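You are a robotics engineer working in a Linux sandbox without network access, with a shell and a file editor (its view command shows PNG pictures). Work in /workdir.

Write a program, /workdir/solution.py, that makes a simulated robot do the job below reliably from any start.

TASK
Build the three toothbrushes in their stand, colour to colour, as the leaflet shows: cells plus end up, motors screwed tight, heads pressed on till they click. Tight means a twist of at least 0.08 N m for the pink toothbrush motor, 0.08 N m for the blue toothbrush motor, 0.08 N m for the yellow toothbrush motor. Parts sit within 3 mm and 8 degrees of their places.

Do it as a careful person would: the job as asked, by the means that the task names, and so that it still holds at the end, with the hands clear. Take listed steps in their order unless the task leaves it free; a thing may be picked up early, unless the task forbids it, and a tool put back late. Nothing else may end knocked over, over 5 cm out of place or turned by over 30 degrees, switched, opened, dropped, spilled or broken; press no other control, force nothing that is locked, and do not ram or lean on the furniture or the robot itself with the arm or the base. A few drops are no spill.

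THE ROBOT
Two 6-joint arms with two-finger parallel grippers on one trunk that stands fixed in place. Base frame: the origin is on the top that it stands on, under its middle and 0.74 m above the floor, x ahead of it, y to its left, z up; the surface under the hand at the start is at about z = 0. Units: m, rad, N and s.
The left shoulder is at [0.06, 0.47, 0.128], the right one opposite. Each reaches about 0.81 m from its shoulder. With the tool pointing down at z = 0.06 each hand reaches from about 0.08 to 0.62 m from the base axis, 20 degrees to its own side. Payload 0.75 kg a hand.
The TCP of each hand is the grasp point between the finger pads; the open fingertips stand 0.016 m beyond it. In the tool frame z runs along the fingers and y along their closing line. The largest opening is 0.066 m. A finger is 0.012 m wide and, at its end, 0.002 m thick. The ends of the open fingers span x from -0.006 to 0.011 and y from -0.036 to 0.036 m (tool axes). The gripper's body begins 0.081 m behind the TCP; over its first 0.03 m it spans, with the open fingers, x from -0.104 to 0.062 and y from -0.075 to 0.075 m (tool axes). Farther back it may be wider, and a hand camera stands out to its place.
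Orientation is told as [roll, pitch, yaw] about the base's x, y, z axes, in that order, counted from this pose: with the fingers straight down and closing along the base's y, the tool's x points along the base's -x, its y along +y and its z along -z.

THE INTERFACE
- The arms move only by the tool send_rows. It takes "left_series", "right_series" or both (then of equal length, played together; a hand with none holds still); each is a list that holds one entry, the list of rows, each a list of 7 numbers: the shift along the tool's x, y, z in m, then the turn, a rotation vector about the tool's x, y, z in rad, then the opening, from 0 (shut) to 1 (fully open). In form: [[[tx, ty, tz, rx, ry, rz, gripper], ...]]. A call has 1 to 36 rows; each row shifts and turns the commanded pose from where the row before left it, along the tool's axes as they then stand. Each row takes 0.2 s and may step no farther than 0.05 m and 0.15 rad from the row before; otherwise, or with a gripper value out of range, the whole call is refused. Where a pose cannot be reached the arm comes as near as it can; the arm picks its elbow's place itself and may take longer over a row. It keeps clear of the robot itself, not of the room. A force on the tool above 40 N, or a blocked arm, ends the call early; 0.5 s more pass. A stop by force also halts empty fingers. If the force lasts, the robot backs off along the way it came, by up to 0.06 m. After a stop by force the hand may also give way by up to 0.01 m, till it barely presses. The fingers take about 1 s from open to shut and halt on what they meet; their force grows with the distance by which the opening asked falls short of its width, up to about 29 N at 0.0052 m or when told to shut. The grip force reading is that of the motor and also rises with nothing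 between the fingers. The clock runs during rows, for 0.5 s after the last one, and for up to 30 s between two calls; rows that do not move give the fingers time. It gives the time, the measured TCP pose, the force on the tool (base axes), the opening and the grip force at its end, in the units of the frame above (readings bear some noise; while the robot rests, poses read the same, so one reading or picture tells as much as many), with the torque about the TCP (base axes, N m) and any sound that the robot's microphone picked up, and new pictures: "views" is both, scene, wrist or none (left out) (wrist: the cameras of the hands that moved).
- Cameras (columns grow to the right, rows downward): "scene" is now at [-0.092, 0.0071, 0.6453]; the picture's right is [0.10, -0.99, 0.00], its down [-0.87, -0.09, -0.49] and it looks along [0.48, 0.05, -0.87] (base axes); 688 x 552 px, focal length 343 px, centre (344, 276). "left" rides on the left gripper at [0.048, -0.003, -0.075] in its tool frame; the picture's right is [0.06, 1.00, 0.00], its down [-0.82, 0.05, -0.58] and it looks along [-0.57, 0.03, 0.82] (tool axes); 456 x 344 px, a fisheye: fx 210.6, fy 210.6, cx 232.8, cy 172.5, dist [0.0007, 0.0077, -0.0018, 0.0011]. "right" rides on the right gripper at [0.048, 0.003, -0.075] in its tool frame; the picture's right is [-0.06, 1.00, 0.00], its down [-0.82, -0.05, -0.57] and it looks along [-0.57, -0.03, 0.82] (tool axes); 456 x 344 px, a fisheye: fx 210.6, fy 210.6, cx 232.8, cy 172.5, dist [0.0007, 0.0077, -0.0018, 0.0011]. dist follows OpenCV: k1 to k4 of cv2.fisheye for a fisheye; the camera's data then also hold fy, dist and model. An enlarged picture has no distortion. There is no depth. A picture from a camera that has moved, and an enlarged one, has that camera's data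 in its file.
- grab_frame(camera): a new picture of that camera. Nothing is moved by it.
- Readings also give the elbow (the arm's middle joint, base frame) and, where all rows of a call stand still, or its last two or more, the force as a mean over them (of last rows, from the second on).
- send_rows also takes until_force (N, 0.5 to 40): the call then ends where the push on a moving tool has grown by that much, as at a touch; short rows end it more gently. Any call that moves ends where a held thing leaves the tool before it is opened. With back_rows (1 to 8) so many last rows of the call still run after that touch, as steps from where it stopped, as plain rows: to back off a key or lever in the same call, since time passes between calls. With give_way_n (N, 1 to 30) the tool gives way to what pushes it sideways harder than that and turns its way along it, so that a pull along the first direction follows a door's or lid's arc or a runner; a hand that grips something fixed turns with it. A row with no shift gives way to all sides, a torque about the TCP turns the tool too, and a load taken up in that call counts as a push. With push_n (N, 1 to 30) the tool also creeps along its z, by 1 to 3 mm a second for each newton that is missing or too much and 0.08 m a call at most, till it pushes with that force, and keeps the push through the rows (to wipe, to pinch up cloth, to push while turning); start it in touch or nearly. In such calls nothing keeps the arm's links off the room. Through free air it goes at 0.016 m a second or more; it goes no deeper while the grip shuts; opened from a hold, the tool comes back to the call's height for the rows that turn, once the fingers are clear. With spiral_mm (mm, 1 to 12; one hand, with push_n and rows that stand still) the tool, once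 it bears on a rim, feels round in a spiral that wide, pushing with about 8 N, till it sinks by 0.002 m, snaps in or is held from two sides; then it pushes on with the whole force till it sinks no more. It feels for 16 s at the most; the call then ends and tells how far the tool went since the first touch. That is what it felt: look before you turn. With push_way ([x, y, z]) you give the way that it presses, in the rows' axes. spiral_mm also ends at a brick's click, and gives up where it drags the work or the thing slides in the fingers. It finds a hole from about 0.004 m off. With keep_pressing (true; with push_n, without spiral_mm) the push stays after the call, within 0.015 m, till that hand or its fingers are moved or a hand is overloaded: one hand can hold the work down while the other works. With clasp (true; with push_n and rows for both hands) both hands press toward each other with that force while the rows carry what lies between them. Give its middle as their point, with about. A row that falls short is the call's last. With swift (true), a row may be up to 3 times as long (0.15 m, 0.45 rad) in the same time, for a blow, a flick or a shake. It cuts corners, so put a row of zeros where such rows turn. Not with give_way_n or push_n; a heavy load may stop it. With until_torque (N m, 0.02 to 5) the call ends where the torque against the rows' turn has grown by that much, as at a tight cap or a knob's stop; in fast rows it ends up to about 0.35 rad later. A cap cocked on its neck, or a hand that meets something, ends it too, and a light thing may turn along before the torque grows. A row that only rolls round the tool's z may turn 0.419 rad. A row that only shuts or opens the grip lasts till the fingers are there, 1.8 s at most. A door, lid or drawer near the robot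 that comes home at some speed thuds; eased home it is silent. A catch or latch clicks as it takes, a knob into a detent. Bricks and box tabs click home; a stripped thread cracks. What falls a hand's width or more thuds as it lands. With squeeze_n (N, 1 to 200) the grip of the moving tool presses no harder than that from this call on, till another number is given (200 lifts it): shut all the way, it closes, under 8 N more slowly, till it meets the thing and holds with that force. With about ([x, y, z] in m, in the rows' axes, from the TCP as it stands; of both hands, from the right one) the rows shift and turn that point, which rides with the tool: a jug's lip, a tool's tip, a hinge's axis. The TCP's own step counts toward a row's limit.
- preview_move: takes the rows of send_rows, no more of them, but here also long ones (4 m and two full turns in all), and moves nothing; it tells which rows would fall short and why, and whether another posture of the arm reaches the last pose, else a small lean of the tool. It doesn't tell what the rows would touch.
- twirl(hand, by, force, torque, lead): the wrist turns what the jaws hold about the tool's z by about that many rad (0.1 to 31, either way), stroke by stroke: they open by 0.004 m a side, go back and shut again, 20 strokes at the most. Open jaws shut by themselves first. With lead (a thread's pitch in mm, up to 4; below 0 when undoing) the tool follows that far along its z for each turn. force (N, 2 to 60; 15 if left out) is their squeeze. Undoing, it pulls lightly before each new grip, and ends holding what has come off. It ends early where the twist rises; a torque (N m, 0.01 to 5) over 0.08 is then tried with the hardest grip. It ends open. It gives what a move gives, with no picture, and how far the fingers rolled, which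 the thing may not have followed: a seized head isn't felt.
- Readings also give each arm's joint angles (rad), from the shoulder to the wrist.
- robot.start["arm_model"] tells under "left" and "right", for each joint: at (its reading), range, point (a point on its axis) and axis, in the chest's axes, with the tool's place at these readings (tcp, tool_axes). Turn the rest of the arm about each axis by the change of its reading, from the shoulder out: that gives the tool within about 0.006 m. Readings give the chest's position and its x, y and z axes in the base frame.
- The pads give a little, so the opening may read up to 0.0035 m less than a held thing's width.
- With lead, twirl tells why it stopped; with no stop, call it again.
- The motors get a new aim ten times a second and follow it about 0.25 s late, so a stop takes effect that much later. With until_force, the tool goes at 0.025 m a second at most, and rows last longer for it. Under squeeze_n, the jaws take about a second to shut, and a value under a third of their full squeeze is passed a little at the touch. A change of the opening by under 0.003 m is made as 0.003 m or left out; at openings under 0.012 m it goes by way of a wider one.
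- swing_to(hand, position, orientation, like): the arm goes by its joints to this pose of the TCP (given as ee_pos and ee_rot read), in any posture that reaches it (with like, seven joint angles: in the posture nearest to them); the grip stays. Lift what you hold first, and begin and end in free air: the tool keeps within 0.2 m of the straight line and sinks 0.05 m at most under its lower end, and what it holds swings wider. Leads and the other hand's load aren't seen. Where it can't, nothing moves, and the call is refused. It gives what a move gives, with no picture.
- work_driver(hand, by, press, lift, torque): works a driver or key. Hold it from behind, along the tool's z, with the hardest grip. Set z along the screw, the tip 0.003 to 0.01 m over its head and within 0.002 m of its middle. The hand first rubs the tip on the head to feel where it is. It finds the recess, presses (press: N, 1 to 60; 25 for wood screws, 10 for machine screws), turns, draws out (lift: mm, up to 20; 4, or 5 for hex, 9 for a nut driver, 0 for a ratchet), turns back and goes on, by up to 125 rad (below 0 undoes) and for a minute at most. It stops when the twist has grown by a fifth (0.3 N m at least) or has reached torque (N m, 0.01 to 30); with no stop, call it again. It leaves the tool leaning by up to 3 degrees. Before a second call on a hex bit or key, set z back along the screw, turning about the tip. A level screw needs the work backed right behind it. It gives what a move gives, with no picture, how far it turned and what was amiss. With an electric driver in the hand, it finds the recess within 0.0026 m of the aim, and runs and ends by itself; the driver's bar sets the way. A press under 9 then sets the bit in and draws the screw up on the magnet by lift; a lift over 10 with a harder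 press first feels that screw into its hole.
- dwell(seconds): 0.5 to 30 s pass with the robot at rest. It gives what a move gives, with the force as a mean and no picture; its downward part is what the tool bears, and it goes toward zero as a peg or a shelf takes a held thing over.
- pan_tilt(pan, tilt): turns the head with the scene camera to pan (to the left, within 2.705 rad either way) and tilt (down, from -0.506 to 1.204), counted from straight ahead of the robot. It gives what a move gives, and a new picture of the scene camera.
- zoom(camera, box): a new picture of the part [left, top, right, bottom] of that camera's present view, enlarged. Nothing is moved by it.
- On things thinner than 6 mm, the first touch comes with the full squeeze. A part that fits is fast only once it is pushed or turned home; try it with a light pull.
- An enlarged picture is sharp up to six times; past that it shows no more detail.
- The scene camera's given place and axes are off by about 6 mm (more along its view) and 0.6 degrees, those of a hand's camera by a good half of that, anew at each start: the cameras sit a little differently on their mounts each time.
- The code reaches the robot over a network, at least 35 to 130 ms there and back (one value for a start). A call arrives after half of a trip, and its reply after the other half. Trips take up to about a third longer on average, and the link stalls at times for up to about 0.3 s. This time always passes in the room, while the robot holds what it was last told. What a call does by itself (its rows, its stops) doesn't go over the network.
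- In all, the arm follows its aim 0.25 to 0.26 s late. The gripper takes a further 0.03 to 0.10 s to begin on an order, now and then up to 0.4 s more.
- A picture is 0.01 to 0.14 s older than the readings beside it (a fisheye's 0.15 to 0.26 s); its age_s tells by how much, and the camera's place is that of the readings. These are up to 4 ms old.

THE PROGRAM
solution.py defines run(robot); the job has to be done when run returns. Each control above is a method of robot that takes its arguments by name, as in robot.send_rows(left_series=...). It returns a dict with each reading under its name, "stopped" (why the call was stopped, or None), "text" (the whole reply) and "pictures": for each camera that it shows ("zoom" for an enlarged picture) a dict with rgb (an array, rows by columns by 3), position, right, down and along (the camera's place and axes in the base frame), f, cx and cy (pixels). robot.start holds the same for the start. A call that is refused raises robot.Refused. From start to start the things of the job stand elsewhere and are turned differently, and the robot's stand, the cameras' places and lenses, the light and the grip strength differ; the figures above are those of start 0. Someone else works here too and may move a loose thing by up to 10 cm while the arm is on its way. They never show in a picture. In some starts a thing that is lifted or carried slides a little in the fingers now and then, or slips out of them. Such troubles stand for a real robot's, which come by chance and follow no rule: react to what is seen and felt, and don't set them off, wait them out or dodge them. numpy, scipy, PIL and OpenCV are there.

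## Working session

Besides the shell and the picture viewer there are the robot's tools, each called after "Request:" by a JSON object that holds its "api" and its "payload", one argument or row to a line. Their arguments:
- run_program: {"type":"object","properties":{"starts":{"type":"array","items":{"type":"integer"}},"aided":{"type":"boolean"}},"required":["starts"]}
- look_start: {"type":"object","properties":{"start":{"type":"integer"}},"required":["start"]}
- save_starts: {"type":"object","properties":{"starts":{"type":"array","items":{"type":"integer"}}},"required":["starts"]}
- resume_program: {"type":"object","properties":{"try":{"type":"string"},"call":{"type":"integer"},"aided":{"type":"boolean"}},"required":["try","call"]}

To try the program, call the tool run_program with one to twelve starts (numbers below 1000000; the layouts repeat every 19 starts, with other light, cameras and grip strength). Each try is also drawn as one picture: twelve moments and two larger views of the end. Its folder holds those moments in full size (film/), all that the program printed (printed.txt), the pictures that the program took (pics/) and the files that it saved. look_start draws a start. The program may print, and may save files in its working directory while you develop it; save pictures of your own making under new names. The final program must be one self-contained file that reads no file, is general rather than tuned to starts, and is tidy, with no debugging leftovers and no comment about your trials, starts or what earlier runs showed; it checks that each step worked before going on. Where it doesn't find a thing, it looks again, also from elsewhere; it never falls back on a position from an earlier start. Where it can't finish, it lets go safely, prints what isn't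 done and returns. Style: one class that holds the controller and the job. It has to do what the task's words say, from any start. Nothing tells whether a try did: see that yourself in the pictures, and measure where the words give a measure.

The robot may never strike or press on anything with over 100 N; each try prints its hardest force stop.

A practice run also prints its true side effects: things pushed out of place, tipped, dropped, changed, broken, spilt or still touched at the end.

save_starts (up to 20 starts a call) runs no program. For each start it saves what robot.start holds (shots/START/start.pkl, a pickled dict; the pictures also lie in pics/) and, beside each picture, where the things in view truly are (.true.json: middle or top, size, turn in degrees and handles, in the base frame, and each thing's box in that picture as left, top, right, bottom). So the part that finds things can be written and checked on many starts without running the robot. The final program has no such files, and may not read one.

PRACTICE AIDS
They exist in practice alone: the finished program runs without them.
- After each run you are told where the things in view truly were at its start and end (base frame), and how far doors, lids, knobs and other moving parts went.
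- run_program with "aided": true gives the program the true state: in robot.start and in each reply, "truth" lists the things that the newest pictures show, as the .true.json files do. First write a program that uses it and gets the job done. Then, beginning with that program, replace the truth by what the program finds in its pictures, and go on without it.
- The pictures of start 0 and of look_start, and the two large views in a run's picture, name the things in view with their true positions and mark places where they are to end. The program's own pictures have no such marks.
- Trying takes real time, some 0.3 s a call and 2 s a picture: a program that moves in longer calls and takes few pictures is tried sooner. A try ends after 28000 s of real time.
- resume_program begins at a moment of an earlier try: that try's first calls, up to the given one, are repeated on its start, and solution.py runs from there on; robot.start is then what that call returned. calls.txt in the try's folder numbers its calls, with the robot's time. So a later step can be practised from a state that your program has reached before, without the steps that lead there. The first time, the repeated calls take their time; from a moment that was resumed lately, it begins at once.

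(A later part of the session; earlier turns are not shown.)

Request:
{"api": "run_program", "payload": {
  "starts": [0,1,2,3,4,5,6,7,8,9],
  "aided": true
}}

```text
start 0: the program ran to its end; ended at 20 s after 20 calls; force stops 0; side effects: none; picture: runs/017_start0/film.png
truly, at the start (base frame, m): pink toothbrush handle middle [0.291, 0.211, 0.049], turned -90.0 degrees; toothbrush dry cell middle [0.203, 0.179, 0.039], turned 28.0 degrees; pink name ring middle [0.189, -0.146, 0.018], turned -47.0 degrees; blue toothbrush handle middle [0.348, 0.401, 0.012], turned -138.0 degrees; toothbrush dry cell middle [0.201, 0.211, 0.039], turned -90.0 degrees; blue name ring middle [0.227, 0.139, 0.018], turned 57.0 degrees; yellow toothbrush handle middle [0.25, 0.182, 0.049], turned -102.0 degrees; toothbrush dry cell middle [0.254, 0.255, 0.039], turned 134.0 degrees; yellow name ring middle [0.171, -0.227, 0.018], turned -90.0 degrees; pink toothbrush motor middle [0.351, -0.24, 0.012], turned 32.0 degrees; pink bristled brush head middle [0.229, -0.171, 0.052], turned -90.0 degrees; blue toothbrush motor middle [0.285, 0.088, 0.026], turned 148.0 degrees; blue bristled brush head middle [0.229, -0.227, 0.052], turned -90.0 degrees; yellow toothbrush motor middle [0.267, -0.18, 0.026], turned -168.0 degrees; yellow bristled brush head middle [0.229, -0.115, 0.052], turned -90.0 degrees; toothbrush leaflet middle [0.448, 0.025, 0.133], turned -90.0 degrees
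truly, at the end (base frame, m): pink toothbrush handle middle [0.291, 0.211, 0.049], turned -90.0 degrees; toothbrush dry cell middle [0.203, 0.179, 0.039], turned 28.0 degrees; pink name ring middle [0.189, -0.146, 0.018], turned -47.0 degrees; blue toothbrush handle middle [0.348, 0.401, 0.012], turned -138.0 degrees; toothbrush dry cell middle [0.201, 0.211, 0.039], turned -90.0 degrees; blue name ring middle [0.227, 0.139, 0.018], turned 57.0 degrees; yellow toothbrush handle middle [0.25, 0.182, 0.049], turned -102.0 degrees; toothbrush dry cell middle [0.254, 0.255, 0.039], turned 134.0 degrees; yellow name ring middle [0.171, -0.227, 0.018], turned -90.0 degrees; pink toothbrush motor middle [0.351, -0.24, 0.012], turned 32.0 degrees; pink bristled brush head middle [0.229, -0.171, 0.052], turned -90.0 degrees; blue toothbrush motor middle [0.285, 0.088, 0.026], turned 148.0 degrees; blue bristled brush head middle [0.229, -0.227, 0.052], turned -90.0 degrees; yellow toothbrush motor middle [0.267, -0.18, 0.026], turned -168.0 degrees; yellow bristled brush head middle [0.229, -0.115, 0.052], turned -90.0 degrees; small yellow t-shirt middle [0.349, -0.401, 0.032], its own corners (two of the hem, then the upper outer ends) [[0.27, -0.405, 0.001], [0.342, -0.397, 0.001], [0.398, -0.499, 0.001], [0.294, -0.324, 0.001]], the middle of its top edge [0.433, -0.423, 0.005], 20% lying open

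start 1: the program ran to its end; ended at 17 s after 20 calls; force stops 0; side effects: none; picture: runs/017_start1/film.png
truly, at the start (base frame, m): pink toothbrush handle middle [0.241, 0.261, 0.049], turned -90.0 degrees; toothbrush dry cell middle [0.056, 0.106, 0.007], turned -89.0 degrees; pink name ring middle [0.092, -0.008, 0.018], turned 31.0 degrees; blue toothbrush handle middle [0.327, 0.315, 0.035], turned 68.0 degrees; toothbrush dry cell middle [0.173, 0.268, 0.039], turned 22.0 degrees; blue name ring middle [0.133, -0.154, 0.018], turned -77.0 degrees; yellow toothbrush handle middle [0.24, 0.148, 0.049], turned 15.0 degrees; toothbrush dry cell middle [0.163, 0.38, 0.007], turned 1.0 degrees; yellow name ring middle [0.286, -0.168, 0.004], turned -109.0 degrees; pink toothbrush motor middle [0.261, -0.222, 0.021], turned -137.0 degrees; pink bristled brush head middle [0.179, -0.121, 0.052], turned -90.0 degrees; blue toothbrush motor middle [0.251, -0.023, 0.027], turned -151.0 degrees; blue bristled brush head middle [0.179, -0.177, 0.052], turned -90.0 degrees; yellow toothbrush motor middle [0.265, 0.028, 0.027], turned -144.0 degrees; yellow bristled brush head middle [0.179, -0.065, 0.052], turned -90.0 degrees; toothbrush leaflet middle [0.391, 0.07, 0.133], turned -90.0 degrees
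truly, at the end (base frame, m): pink toothbrush handle middle [0.241, 0.261, 0.049], turned -90.0 degrees; toothbrush dry cell middle [0.056, 0.106, 0.007], turned -89.0 degrees; pink name ring middle [0.092, -0.008, 0.018], turned 31.0 degrees; blue toothbrush handle middle [0.327, 0.315, 0.035], turned 68.0 degrees; toothbrush dry cell middle [0.173, 0.268, 0.039], turned 22.0 degrees; blue name ring middle [0.133, -0.154, 0.018], turned -77.0 degrees; yellow toothbrush handle middle [0.24, 0.148, 0.049], turned 15.0 degrees; toothbrush dry cell middle [0.163, 0.38, 0.007], turned 1.0 degrees; yellow name ring middle [0.286, -0.168, 0.004], turned -109.0 degrees; pink toothbrush motor middle [0.261, -0.222, 0.021], turned -137.0 degrees; pink bristled brush head middle [0.179, -0.121, 0.052], turned -90.0 degrees; blue toothbrush motor middle [0.251, -0.023, 0.027], turned -151.0 degrees; blue bristled brush head middle [0.179, -0.177, 0.052], turned -90.0 degrees; yellow toothbrush motor middle [0.265, 0.028, 0.027], turned -144.0 degrees; yellow bristled brush head middle [0.179, -0.065, 0.052], turned -90.0 degrees; small yellow t-shirt middle [0.299, -0.351, 0.032], its own corners (two of the hem, then the upper outer ends) [[0.22, -0.355, 0.001], [0.292, -0.347, 0.001], [0.348, -0.449, 0.001], [0.244, -0.275, 0.001]], the middle of its top edge [0.383, -0.373, 0.005], 20% lying open

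start 2: the program ran to its end; ended at 18 s after 20 calls; force stops 0; side effects: none; picture: runs/017_start2/film.png
truly, at the start (base frame, m): pink toothbrush handle middle [0.195, 0.156, 0.049], turned -45.0 degrees; toothbrush dry cell middle [0.114, -0.056, 0.039], turned -158.0 degrees; pink name ring middle [0.116, 0.069, 0.018], turned -153.0 degrees; blue toothbrush handle middle [0.306, 0.256, 0.035], turned 89.0 degrees; toothbrush dry cell middle [0.09, 0.165, 0.039], turned 70.0 degrees; blue name ring middle [0.219, -0.262, 0.018], turned 70.0 degrees; yellow toothbrush handle middle [0.244, -0.072, 0.049], turned -83.0 degrees; toothbrush dry cell middle [0.102, 0.258, 0.025], turned 107.0 degrees; yellow name ring middle [0.237, -0.336, 0.004], turned 118.0 degrees; pink toothbrush motor middle [0.278, -0.281, 0.027], turned 49.0 degrees; pink bristled brush head middle [0.179, -0.221, 0.052], turned -90.0 degrees; blue toothbrush motor middle [0.254, -0.141, 0.027], turned 150.0 degrees; blue bristled brush head middle [0.179, -0.277, 0.052], turned -90.0 degrees; yellow toothbrush motor middle [0.241, -0.221, 0.055], turned -90.0 degrees; yellow bristled brush head middle [0.179, -0.165, 0.052], turned -90.0 degrees; toothbrush leaflet middle [0.393, -0.025, 0.133], turned -90.0 degrees
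truly, at the end (base frame, m): pink toothbrush handle middle [0.195, 0.156, 0.049], turned -45.0 degrees; toothbrush dry cell middle [0.114, -0.056, 0.039], turned -158.0 degrees; pink name ring middle [0.116, 0.069, 0.018], turned -153.0 degrees; blue toothbrush handle middle [0.306, 0.256, 0.035], turned 89.0 degrees; toothbrush dry cell middle [0.09, 0.165, 0.039], turned 70.0 degrees; blue name ring middle [0.219, -0.262, 0.018], turned 70.0 degrees; yellow toothbrush handle middle [0.244, -0.072, 0.049], turned -83.0 degrees; toothbrush dry cell middle [0.102, 0.258, 0.025], turned 107.0 degrees; yellow name ring middle [0.237, -0.336, 0.004], turned 118.0 degrees; pink toothbrush motor middle [0.278, -0.281, 0.027], turned 49.0 degrees; pink bristled brush head middle [0.179, -0.221, 0.052], turned -90.0 degrees; blue toothbrush motor middle [0.254, -0.141, 0.027], turned 150.0 degrees; blue bristled brush head middle [0.179, -0.277, 0.052], turned -90.0 degrees; yellow toothbrush motor middle [0.241, -0.221, 0.055], turned -90.0 degrees; yellow bristled brush head middle [0.179, -0.165, 0.052], turned -90.0 degrees; small yellow t-shirt middle [0.299, -0.451, 0.032], its own corners (two of the hem, then the upper outer ends) [[0.22, -0.455, 0.001], [0.292, -0.447, 0.001], [0.348, -0.549, 0.001], [0.244, -0.374, 0.001]], the middle of its top edge [0.383, -0.473, 0.005], 20% lying open

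start 3: the program ran to its end; ended at 18 s after 20 calls; force stops 0; side effects: none; picture: runs/017_start3/film.png
truly, at the start (base frame, m): pink toothbrush handle middle [0.305, 0.112, 0.049], turned -163.0 degrees; toothbrush dry cell middle [0.15, -0.037, 0.039], turned -155.0 degrees; pink name ring middle [0.137, -0.148, 0.018], turned 150.0 degrees; blue toothbrush handle middle [0.378, 0.289, 0.035], turned 159.0 degrees; toothbrush dry cell middle [0.239, 0.222, 0.039], turned 116.0 degrees; blue name ring middle [0.237, -0.266, 0.008], turned 4.0 degrees; yellow toothbrush handle middle [0.289, 0.055, 0.049], turned 116.0 degrees; toothbrush dry cell middle [0.177, 0.299, 0.039], turned 29.0 degrees; yellow name ring middle [0.163, -0.246, 0.018], turned -75.0 degrees; pink toothbrush motor middle [0.182, -0.191, 0.027], turned -130.0 degrees; pink bristled brush head middle [0.229, -0.171, 0.052], turned -90.0 degrees; blue toothbrush motor middle [0.307, -0.007, 0.027], turned 84.0 degrees; blue bristled brush head middle [0.229, -0.227, 0.052], turned -90.0 degrees; yellow toothbrush motor middle [0.316, -0.142, 0.027], turned -133.0 degrees; yellow bristled brush head middle [0.229, -0.115, 0.052], turned -90.0 degrees; toothbrush leaflet middle [0.445, -0.008, 0.133], turned -90.0 degrees
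truly, at the end (base frame, m): pink toothbrush handle middle [0.305, 0.112, 0.049], turned -163.0 degrees; toothbrush dry cell middle [0.15, -0.037, 0.039], turned -155.0 degrees; pink name ring middle [0.137, -0.148, 0.018], turned 150.0 degrees; blue toothbrush handle middle [0.378, 0.289, 0.035], turned 159.0 degrees; toothbrush dry cell middle [0.239, 0.222, 0.039], turned 116.0 degrees; blue name ring middle [0.237, -0.266, 0.008], turned 4.0 degrees; yellow toothbrush handle middle [0.289, 0.055, 0.049], turned 116.0 degrees; toothbrush dry cell middle [0.177, 0.299, 0.039], turned 29.0 degrees; yellow name ring middle [0.163, -0.246, 0.018], turned -75.0 degrees; pink toothbrush motor middle [0.182, -0.191, 0.027], turned -130.0 degrees; pink bristled brush head middle [0.229, -0.171, 0.052], turned -90.0 degrees; blue toothbrush motor middle [0.307, -0.007, 0.027], turned 84.0 degrees; blue bristled brush head middle [0.229, -0.227, 0.052], turned -90.0 degrees; yellow toothbrush motor middle [0.316, -0.142, 0.027], turned -133.0 degrees; yellow bristled brush head middle [0.229, -0.115, 0.052], turned -90.0 degrees; small yellow t-shirt middle [0.349, -0.401, 0.032], its own corners (two of the hem, then the upper outer ends) [[0.27, -0.405, 0.001], [0.342, -0.397, 0.001], [0.398, -0.499, 0.001], [0.294, -0.324, 0.001]], the middle of its top edge [0.433, -0.423, 0.005], 20% lying open

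start 4: the program ran to its end; ended at 19 s after 20 calls; force stops 0; side effects: none; picture: runs/017_start4/film.png
truly, at the start (base frame, m): pink toothbrush handle middle [0.241, 0.161, 0.049], turned -90.0 degrees; toothbrush dry cell middle [0.103, 0.03, 0.039], turned 127.0 degrees; pink name ring middle [0.091, -0.082, 0.018], turned -74.0 degrees; blue toothbrush handle middle [0.305, 0.253, 0.035], turned 41.0 degrees; toothbrush dry cell middle [0.218, 0.227, 0.039], turned -157.0 degrees; blue name ring middle [0.092, -0.221, 0.018], turned 130.0 degrees; yellow toothbrush handle middle [0.256, -0.031, 0.049], turned -35.0 degrees; toothbrush dry cell middle [0.098, 0.262, 0.025], turned 70.0 degrees; yellow name ring middle [0.143, -0.245, 0.018], turned -74.0 degrees; pink toothbrush motor middle [0.038, -0.272, 0.012], turned 38.0 degrees; pink bristled brush head middle [0.179, -0.221, 0.052], turned -90.0 degrees; blue toothbrush motor middle [0.241, -0.165, 0.055], turned -90.0 degrees; blue bristled brush head middle [0.179, -0.277, 0.052], turned -90.0 degrees; yellow toothbrush motor middle [0.255, -0.239, 0.027], turned -149.0 degrees; yellow bristled brush head middle [0.179, -0.165, 0.052], turned -90.0 degrees; toothbrush leaflet middle [0.391, -0.03, 0.133], turned -90.0 degrees
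truly, at the end (base frame, m): pink toothbrush handle middle [0.241, 0.161, 0.049], turned -90.0 degrees; toothbrush dry cell middle [0.103, 0.03, 0.039], turned 127.0 degrees; pink name ring middle [0.091, -0.082, 0.018], turned -74.0 degrees; blue toothbrush handle middle [0.305, 0.253, 0.035], turned 41.0 degrees; toothbrush dry cell middle [0.218, 0.227, 0.039], turned -157.0 degrees; blue name ring middle [0.092, -0.221, 0.018], turned 130.0 degrees; yellow toothbrush handle middle [0.256, -0.031, 0.049], turned -35.0 degrees; toothbrush dry cell middle [0.098, 0.262, 0.025], turned 70.0 degrees; yellow name ring middle [0.143, -0.245, 0.018], turned -74.0 degrees; pink toothbrush motor middle [0.038, -0.272, 0.012], turned 38.0 degrees; pink bristled brush head middle [0.179, -0.221, 0.052], turned -90.0 degrees; blue toothbrush motor middle [0.241, -0.165, 0.055], turned -90.0 degrees; blue bristled brush head middle [0.179, -0.277, 0.052], turned -90.0 degrees; yellow toothbrush motor middle [0.255, -0.239, 0.027], turned -149.0 degrees; yellow bristled brush head middle [0.179, -0.165, 0.052], turned -90.0 degrees; small yellow t-shirt middle [0.299, -0.451, 0.032], its own corners (two of the hem, then the upper outer ends) [[0.22, -0.455, 0.001], [0.292, -0.447, 0.001], [0.348, -0.549, 0.001], [0.244, -0.374, 0.001]], the middle of its top edge [0.383, -0.473, 0.005], 20% lying open

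start 5: the program ran to its end; ended at 18 s after 20 calls; force stops 0; side effects: none; picture: runs/017_start5/film.png
truly, at the start (base frame, m): pink toothbrush handle middle [0.243, 0.055, 0.049], turned -180.0 degrees; toothbrush dry cell middle [0.089, -0.114, 0.039], turned -177.0 degrees; pink name ring middle [0.058, -0.123, 0.004], turned -145.0 degrees; blue toothbrush handle middle [0.341, 0.228, 0.035], turned -18.0 degrees; toothbrush dry cell middle [0.186, 0.166, 0.039], turned 57.0 degrees; blue name ring middle [0.076, -0.27, 0.004], turned 25.0 degrees; yellow toothbrush handle middle [0.241, 0.105, 0.049], turned -90.0 degrees; toothbrush dry cell middle [0.114, 0.231, 0.039], turned -69.0 degrees; yellow name ring middle [0.117, -0.257, 0.018], turned 101.0 degrees; pink toothbrush motor middle [0.096, -0.215, 0.027], turned -159.0 degrees; pink bristled brush head middle [0.179, -0.221, 0.052], turned -90.0 degrees; blue toothbrush motor middle [0.213, -0.169, 0.026], turned 172.0 degrees; blue bristled brush head middle [0.179, -0.277, 0.052], turned -90.0 degrees; yellow toothbrush motor middle [0.241, -0.221, 0.055], turned -90.0 degrees; yellow bristled brush head middle [0.179, -0.165, 0.052], turned -90.0 degrees; toothbrush leaflet middle [0.391, -0.03, 0.133], turned -90.0 degrees
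truly, at the end (base frame, m): pink toothbrush handle middle [0.243, 0.055, 0.049], turned -180.0 degrees; toothbrush dry cell middle [0.089, -0.114, 0.039], turned -177.0 degrees; pink name ring middle [0.058, -0.123, 0.004], turned -145.0 degrees; blue toothbrush handle middle [0.341, 0.228, 0.035], turned -18.0 degrees; toothbrush dry cell middle [0.186, 0.166, 0.039], turned 57.0 degrees; blue name ring middle [0.076, -0.27, 0.004], turned 25.0 degrees; yellow toothbrush handle middle [0.241, 0.105, 0.049], turned -90.0 degrees; toothbrush dry cell middle [0.114, 0.231, 0.039], turned -69.0 degrees; yellow name ring middle [0.117, -0.257, 0.018], turned 101.0 degrees; pink toothbrush motor middle [0.096, -0.215, 0.027], turned -159.0 degrees; pink bristled brush head middle [0.179, -0.221, 0.052], turned -90.0 degrees; blue toothbrush motor middle [0.213, -0.169, 0.026], turned 172.0 degrees; blue bristled brush head middle [0.179, -0.277, 0.052], turned -90.0 degrees; yellow toothbrush motor middle [0.241, -0.221, 0.055], turned -90.0 degrees; yellow bristled brush head middle [0.179, -0.165, 0.052], turned -90.0 degrees; small yellow t-shirt middle [0.299, -0.451, 0.032], its own corners (two of the hem, then the upper outer ends) [[0.22, -0.455, 0.001], [0.292, -0.447, 0.001], [0.348, -0.549, 0.001], [0.244, -0.374, 0.001]], the middle of its top edge [0.383, -0.473, 0.005], 20% lying open

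start 6: the program ran to its end; ended at 18 s after 20 calls; force stops 0; side effects: none; picture: runs/017_start6/film.png
truly, at the start (base frame, m): pink toothbrush handle middle [0.203, 0.177, 0.049], turned 17.0 degrees; toothbrush dry cell middle [0.127, 0.006, 0.039], turned 165.0 degrees; pink name ring middle [0.072, -0.014, 0.008], turned -98.0 degrees; blue toothbrush handle middle [0.298, 0.213, 0.035], turned 10.0 degrees; toothbrush dry cell middle [0.077, 0.169, 0.025], turned -3.0 degrees; blue name ring middle [0.073, -0.224, 0.004], turned 86.0 degrees; yellow toothbrush handle middle [0.208, 0.094, 0.049], turned 51.0 degrees; toothbrush dry cell middle [0.168, 0.248, 0.039], turned 39.0 degrees; yellow name ring middle [0.066, -0.276, 0.004], turned 146.0 degrees; pink toothbrush motor middle [0.241, -0.277, 0.055], turned -90.0 degrees; pink bristled brush head middle [0.179, -0.221, 0.052], turned -90.0 degrees; blue toothbrush motor middle [0.23, -0.066, 0.027], turned 167.0 degrees; blue bristled brush head middle [0.179, -0.277, 0.052], turned -90.0 degrees; yellow toothbrush motor middle [0.214, -0.218, 0.026], turned 147.0 degrees; yellow bristled brush head middle [0.179, -0.165, 0.052], turned -90.0 degrees; toothbrush leaflet middle [0.391, -0.057, 0.133], turned -90.0 degrees
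truly, at the end (base frame, m): pink toothbrush handle middle [0.203, 0.177, 0.049], turned 17.0 degrees; toothbrush dry cell middle [0.127, 0.006, 0.039], turned 165.0 degrees; pink name ring middle [0.072, -0.014, 0.008], turned -98.0 degrees; blue toothbrush handle middle [0.298, 0.213, 0.035], turned 10.0 degrees; toothbrush dry cell middle [0.077, 0.169, 0.025], turned -3.0 degrees; blue name ring middle [0.073, -0.224, 0.004], turned 86.0 degrees; yellow toothbrush handle middle [0.208, 0.094, 0.049], turned 51.0 degrees; toothbrush dry cell middle [0.168, 0.248, 0.039], turned 39.0 degrees; yellow name ring middle [0.066, -0.276, 0.004], turned 146.0 degrees; pink toothbrush motor middle [0.241, -0.277, 0.055], turned -90.0 degrees; pink bristled brush head middle [0.179, -0.221, 0.052], turned -90.0 degrees; blue toothbrush motor middle [0.23, -0.066, 0.027], turned 167.0 degrees; blue bristled brush head middle [0.179, -0.277, 0.052], turned -90.0 degrees; yellow toothbrush motor middle [0.214, -0.218, 0.026], turned 147.0 degrees; yellow bristled brush head middle [0.179, -0.165, 0.052], turned -90.0 degrees; toothbrush leaflet middle [0.391, -0.057, 0.133], turned -90.0 degrees

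start 7: the program ran to its end; ended at 18 s after 20 calls; force stops 0; side effects: none; picture: runs/017_start7/film.png
truly, at the start (base frame, m): pink toothbrush handle middle [0.241, 0.211, 0.049], turned -90.0 degrees; toothbrush dry cell middle [0.089, 0.138, 0.039], turned 124.0 degrees; pink name ring middle [0.099, -0.137, 0.018], turned -179.0 degrees; blue toothbrush handle middle [0.298, 0.344, 0.035], turned -50.0 degrees; toothbrush dry cell middle [0.174, 0.24, 0.039], turned 149.0 degrees; blue name ring middle [0.125, -0.24, 0.018], turned -166.0 degrees; yellow toothbrush handle middle [0.241, 0.155, 0.049], turned -90.0 degrees; toothbrush dry cell middle [0.073, 0.262, 0.025], turned 108.0 degrees; yellow name ring middle [0.293, -0.238, 0.004], turned -25.0 degrees; pink toothbrush motor middle [0.229, -0.253, 0.026], turned 165.0 degrees; pink bristled brush head middle [0.179, -0.171, 0.052], turned -90.0 degrees; blue toothbrush motor middle [0.254, -0.055, 0.027], turned 145.0 degrees; blue bristled brush head middle [0.179, -0.227, 0.052], turned -90.0 degrees; yellow toothbrush motor middle [0.239, -0.144, 0.027], turned -111.0 degrees; yellow bristled brush head middle [0.179, -0.115, 0.052], turned -90.0 degrees; toothbrush leaflet middle [0.395, 0.037, 0.133], turned -91.0 degrees
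truly, at the end (base frame, m): pink toothbrush handle middle [0.241, 0.211, 0.049], turned -90.0 degrees; toothbrush dry cell middle [0.089, 0.138, 0.039], turned 124.0 degrees; pink name ring middle [0.099, -0.137, 0.018], turned -179.0 degrees; blue toothbrush handle middle [0.298, 0.344, 0.035], turned -50.0 degrees; toothbrush dry cell middle [0.174, 0.24, 0.039], turned 149.0 degrees; blue name ring middle [0.125, -0.24, 0.018], turned -166.0 degrees; yellow toothbrush handle middle [0.241, 0.155, 0.049], turned -90.0 degrees; toothbrush dry cell middle [0.073, 0.262, 0.025], turned 108.0 degrees; yellow name ring middle [0.293, -0.238, 0.004], turned -25.0 degrees; pink toothbrush motor middle [0.229, -0.253, 0.026], turned 165.0 degrees; pink bristled brush head middle [0.179, -0.171, 0.052], turned -90.0 degrees; blue toothbrush motor middle [0.254, -0.055, 0.027], turned 145.0 degrees; blue bristled brush head middle [0.179, -0.227, 0.052], turned -90.0 degrees; yellow toothbrush motor middle [0.239, -0.144, 0.027], turned -111.0 degrees; yellow bristled brush head middle [0.179, -0.115, 0.052], turned -90.0 degrees; small yellow t-shirt middle [0.299, -0.401, 0.032], its own corners (two of the hem, then the upper outer ends) [[0.22, -0.405, 0.001], [0.292, -0.397, 0.001], [0.348, -0.499, 0.001], [0.244, -0.324, 0.001]], the middle of its top edge [0.383, -0.423, 0.005], 20% lying open

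start 8: the program ran to its end; ended at 17 s after 20 calls; force stops 0; side effects: none; picture: runs/017_start8/film.png
truly, at the start (base frame, m): pink toothbrush handle middle [0.196, 0.182, 0.049], turned -106.0 degrees; toothbrush dry cell middle [0.06, -0.158, 0.007], turned -84.0 degrees; pink name ring middle [0.035, -0.202, 0.004], turned -115.0 degrees; blue toothbrush handle middle [0.312, 0.222, 0.035], turned 23.0 degrees; toothbrush dry cell middle [0.187, 0.136, 0.039], turned -28.0 degrees; blue name ring middle [0.172, -0.308, 0.018], turned 166.0 degrees; yellow toothbrush handle middle [0.245, -0.026, 0.049], turned 95.0 degrees; toothbrush dry cell middle [0.13, 0.262, 0.025], turned -128.0 degrees; yellow name ring middle [0.074, -0.267, 0.008], turned -90.0 degrees; pink toothbrush motor middle [0.251, -0.337, 0.012], turned -96.0 degrees; pink bristled brush head middle [0.179, -0.221, 0.052], turned -90.0 degrees; blue toothbrush motor middle [0.241, -0.165, 0.055], turned -90.0 degrees; blue bristled brush head middle [0.179, -0.277, 0.052], turned -90.0 degrees; yellow toothbrush motor middle [0.241, -0.221, 0.055], turned -90.0 degrees; yellow bristled brush head middle [0.179, -0.165, 0.052], turned -90.0 degrees; toothbrush leaflet middle [0.391, -0.03, 0.133], turned -90.0 degrees
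truly, at the end (base frame, m): pink toothbrush handle middle [0.196, 0.182, 0.049], turned -106.0 degrees; toothbrush dry cell middle [0.06, -0.158, 0.007], turned -84.0 degrees; pink name ring middle [0.035, -0.202, 0.004], turned -115.0 degrees; blue toothbrush handle middle [0.312, 0.222, 0.035], turned 23.0 degrees; toothbrush dry cell middle [0.187, 0.136, 0.039], turned -28.0 degrees; blue name ring middle [0.172, -0.308, 0.018], turned 166.0 degrees; yellow toothbrush handle middle [0.245, -0.026, 0.049], turned 95.0 degrees; toothbrush dry cell middle [0.13, 0.262, 0.025], turned -128.0 degrees; yellow name ring middle [0.074, -0.267, 0.008], turned -90.0 degrees; pink toothbrush motor middle [0.251, -0.337, 0.012], turned -96.0 degrees; pink bristled brush head middle [0.179, -0.221, 0.052], turned -90.0 degrees; blue toothbrush motor middle [0.241, -0.165, 0.055], turned -90.0 degrees; blue bristled brush head middle [0.179, -0.277, 0.052], turned -90.0 degrees; yellow toothbrush motor middle [0.241, -0.221, 0.055], turned -90.0 degrees; yellow bristled brush head middle [0.179, -0.165, 0.052], turned -90.0 degrees; small yellow t-shirt middle [0.299, -0.451, 0.032], its own corners (two of the hem, then the upper outer ends) [[0.22, -0.455, 0.001], [0.292, -0.447, 0.001], [0.348, -0.549, 0.001], [0.244, -0.374, 0.001]], the middle of its top edge [0.383, -0.473, 0.005], 20% lying open

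start 9: the program ran to its end; ended at 17 s after 20 calls; force stops 0; side effects: none; picture: runs/017_start9/film.png
truly, at the start (base frame, m): pink toothbrush handle middle [0.2, 0.158, 0.049], turned -22.0 degrees; toothbrush dry cell middle [0.118, 0.166, 0.039], turned 66.0 degrees; pink name ring middle [0.031, -0.148, 0.004], turned 21.0 degrees; blue toothbrush handle middle [0.325, 0.288, 0.012], turned 78.0 degrees; toothbrush dry cell middle [0.079, 0.223, 0.025], turned -110.0 degrees; blue name ring middle [0.243, -0.271, 0.004], turned -64.0 degrees; yellow toothbrush handle middle [0.245, 0.022, 0.049], turned -85.0 degrees; toothbrush dry cell middle [0.081, 0.312, 0.025], turned -155.0 degrees; yellow name ring middle [0.09, -0.206, 0.018], turned -10.0 degrees; pink toothbrush motor middle [0.269, -0.219, 0.025], turned 124.0 degrees; pink bristled brush head middle [0.179, -0.171, 0.052], turned -90.0 degrees; blue toothbrush motor middle [0.251, -0.079, 0.027], turned -171.0 degrees; blue bristled brush head middle [0.179, -0.227, 0.052], turned -90.0 degrees; yellow toothbrush motor middle [0.241, -0.171, 0.055], turned -90.0 degrees; yellow bristled brush head middle [0.179, -0.115, 0.052], turned -90.0 degrees; toothbrush leaflet middle [0.391, 0.02, 0.133], turned -90.0 degrees
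truly, at the end (base frame, m): pink toothbrush handle middle [0.2, 0.158, 0.049], turned -22.0 degrees; toothbrush dry cell middle [0.118, 0.166, 0.039], turned 66.0 degrees; pink name ring middle [0.031, -0.148, 0.004], turned 21.0 degrees; blue toothbrush handle middle [0.325, 0.288, 0.012], turned 78.0 degrees; toothbrush dry cell middle [0.079, 0.223, 0.025], turned -110.0 degrees; blue name ring middle [0.243, -0.271, 0.004], turned -64.0 degrees; yellow toothbrush handle middle [0.245, 0.022, 0.049], turned -85.0 degrees; toothbrush dry cell middle [0.081, 0.312, 0.025], turned -155.0 degrees; yellow name ring middle [0.09, -0.206, 0.018], turned -10.0 degrees; pink toothbrush motor middle [0.269, -0.219, 0.025], turned 124.0 degrees; pink bristled brush head middle [0.179, -0.171, 0.052], turned -90.0 degrees; blue toothbrush motor middle [0.251, -0.079, 0.027], turned -171.0 degrees; blue bristled brush head middle [0.179, -0.227, 0.052], turned -90.0 degrees; yellow toothbrush motor middle [0.241, -0.171, 0.055], turned -90.0 degrees; yellow bristled brush head middle [0.179, -0.115, 0.052], turned -90.0 degrees; small yellow t-shirt middle [0.299, -0.401, 0.032], its own corners (two of the hem, then the upper outer ends) [[0.22, -0.405, 0.001], [0.292, -0.397, 0.001], [0.348, -0.499, 0.001], [0.244, -0.324, 0.001]], the middle of its top edge [0.383, -0.423, 0.005], 20% lying open
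```

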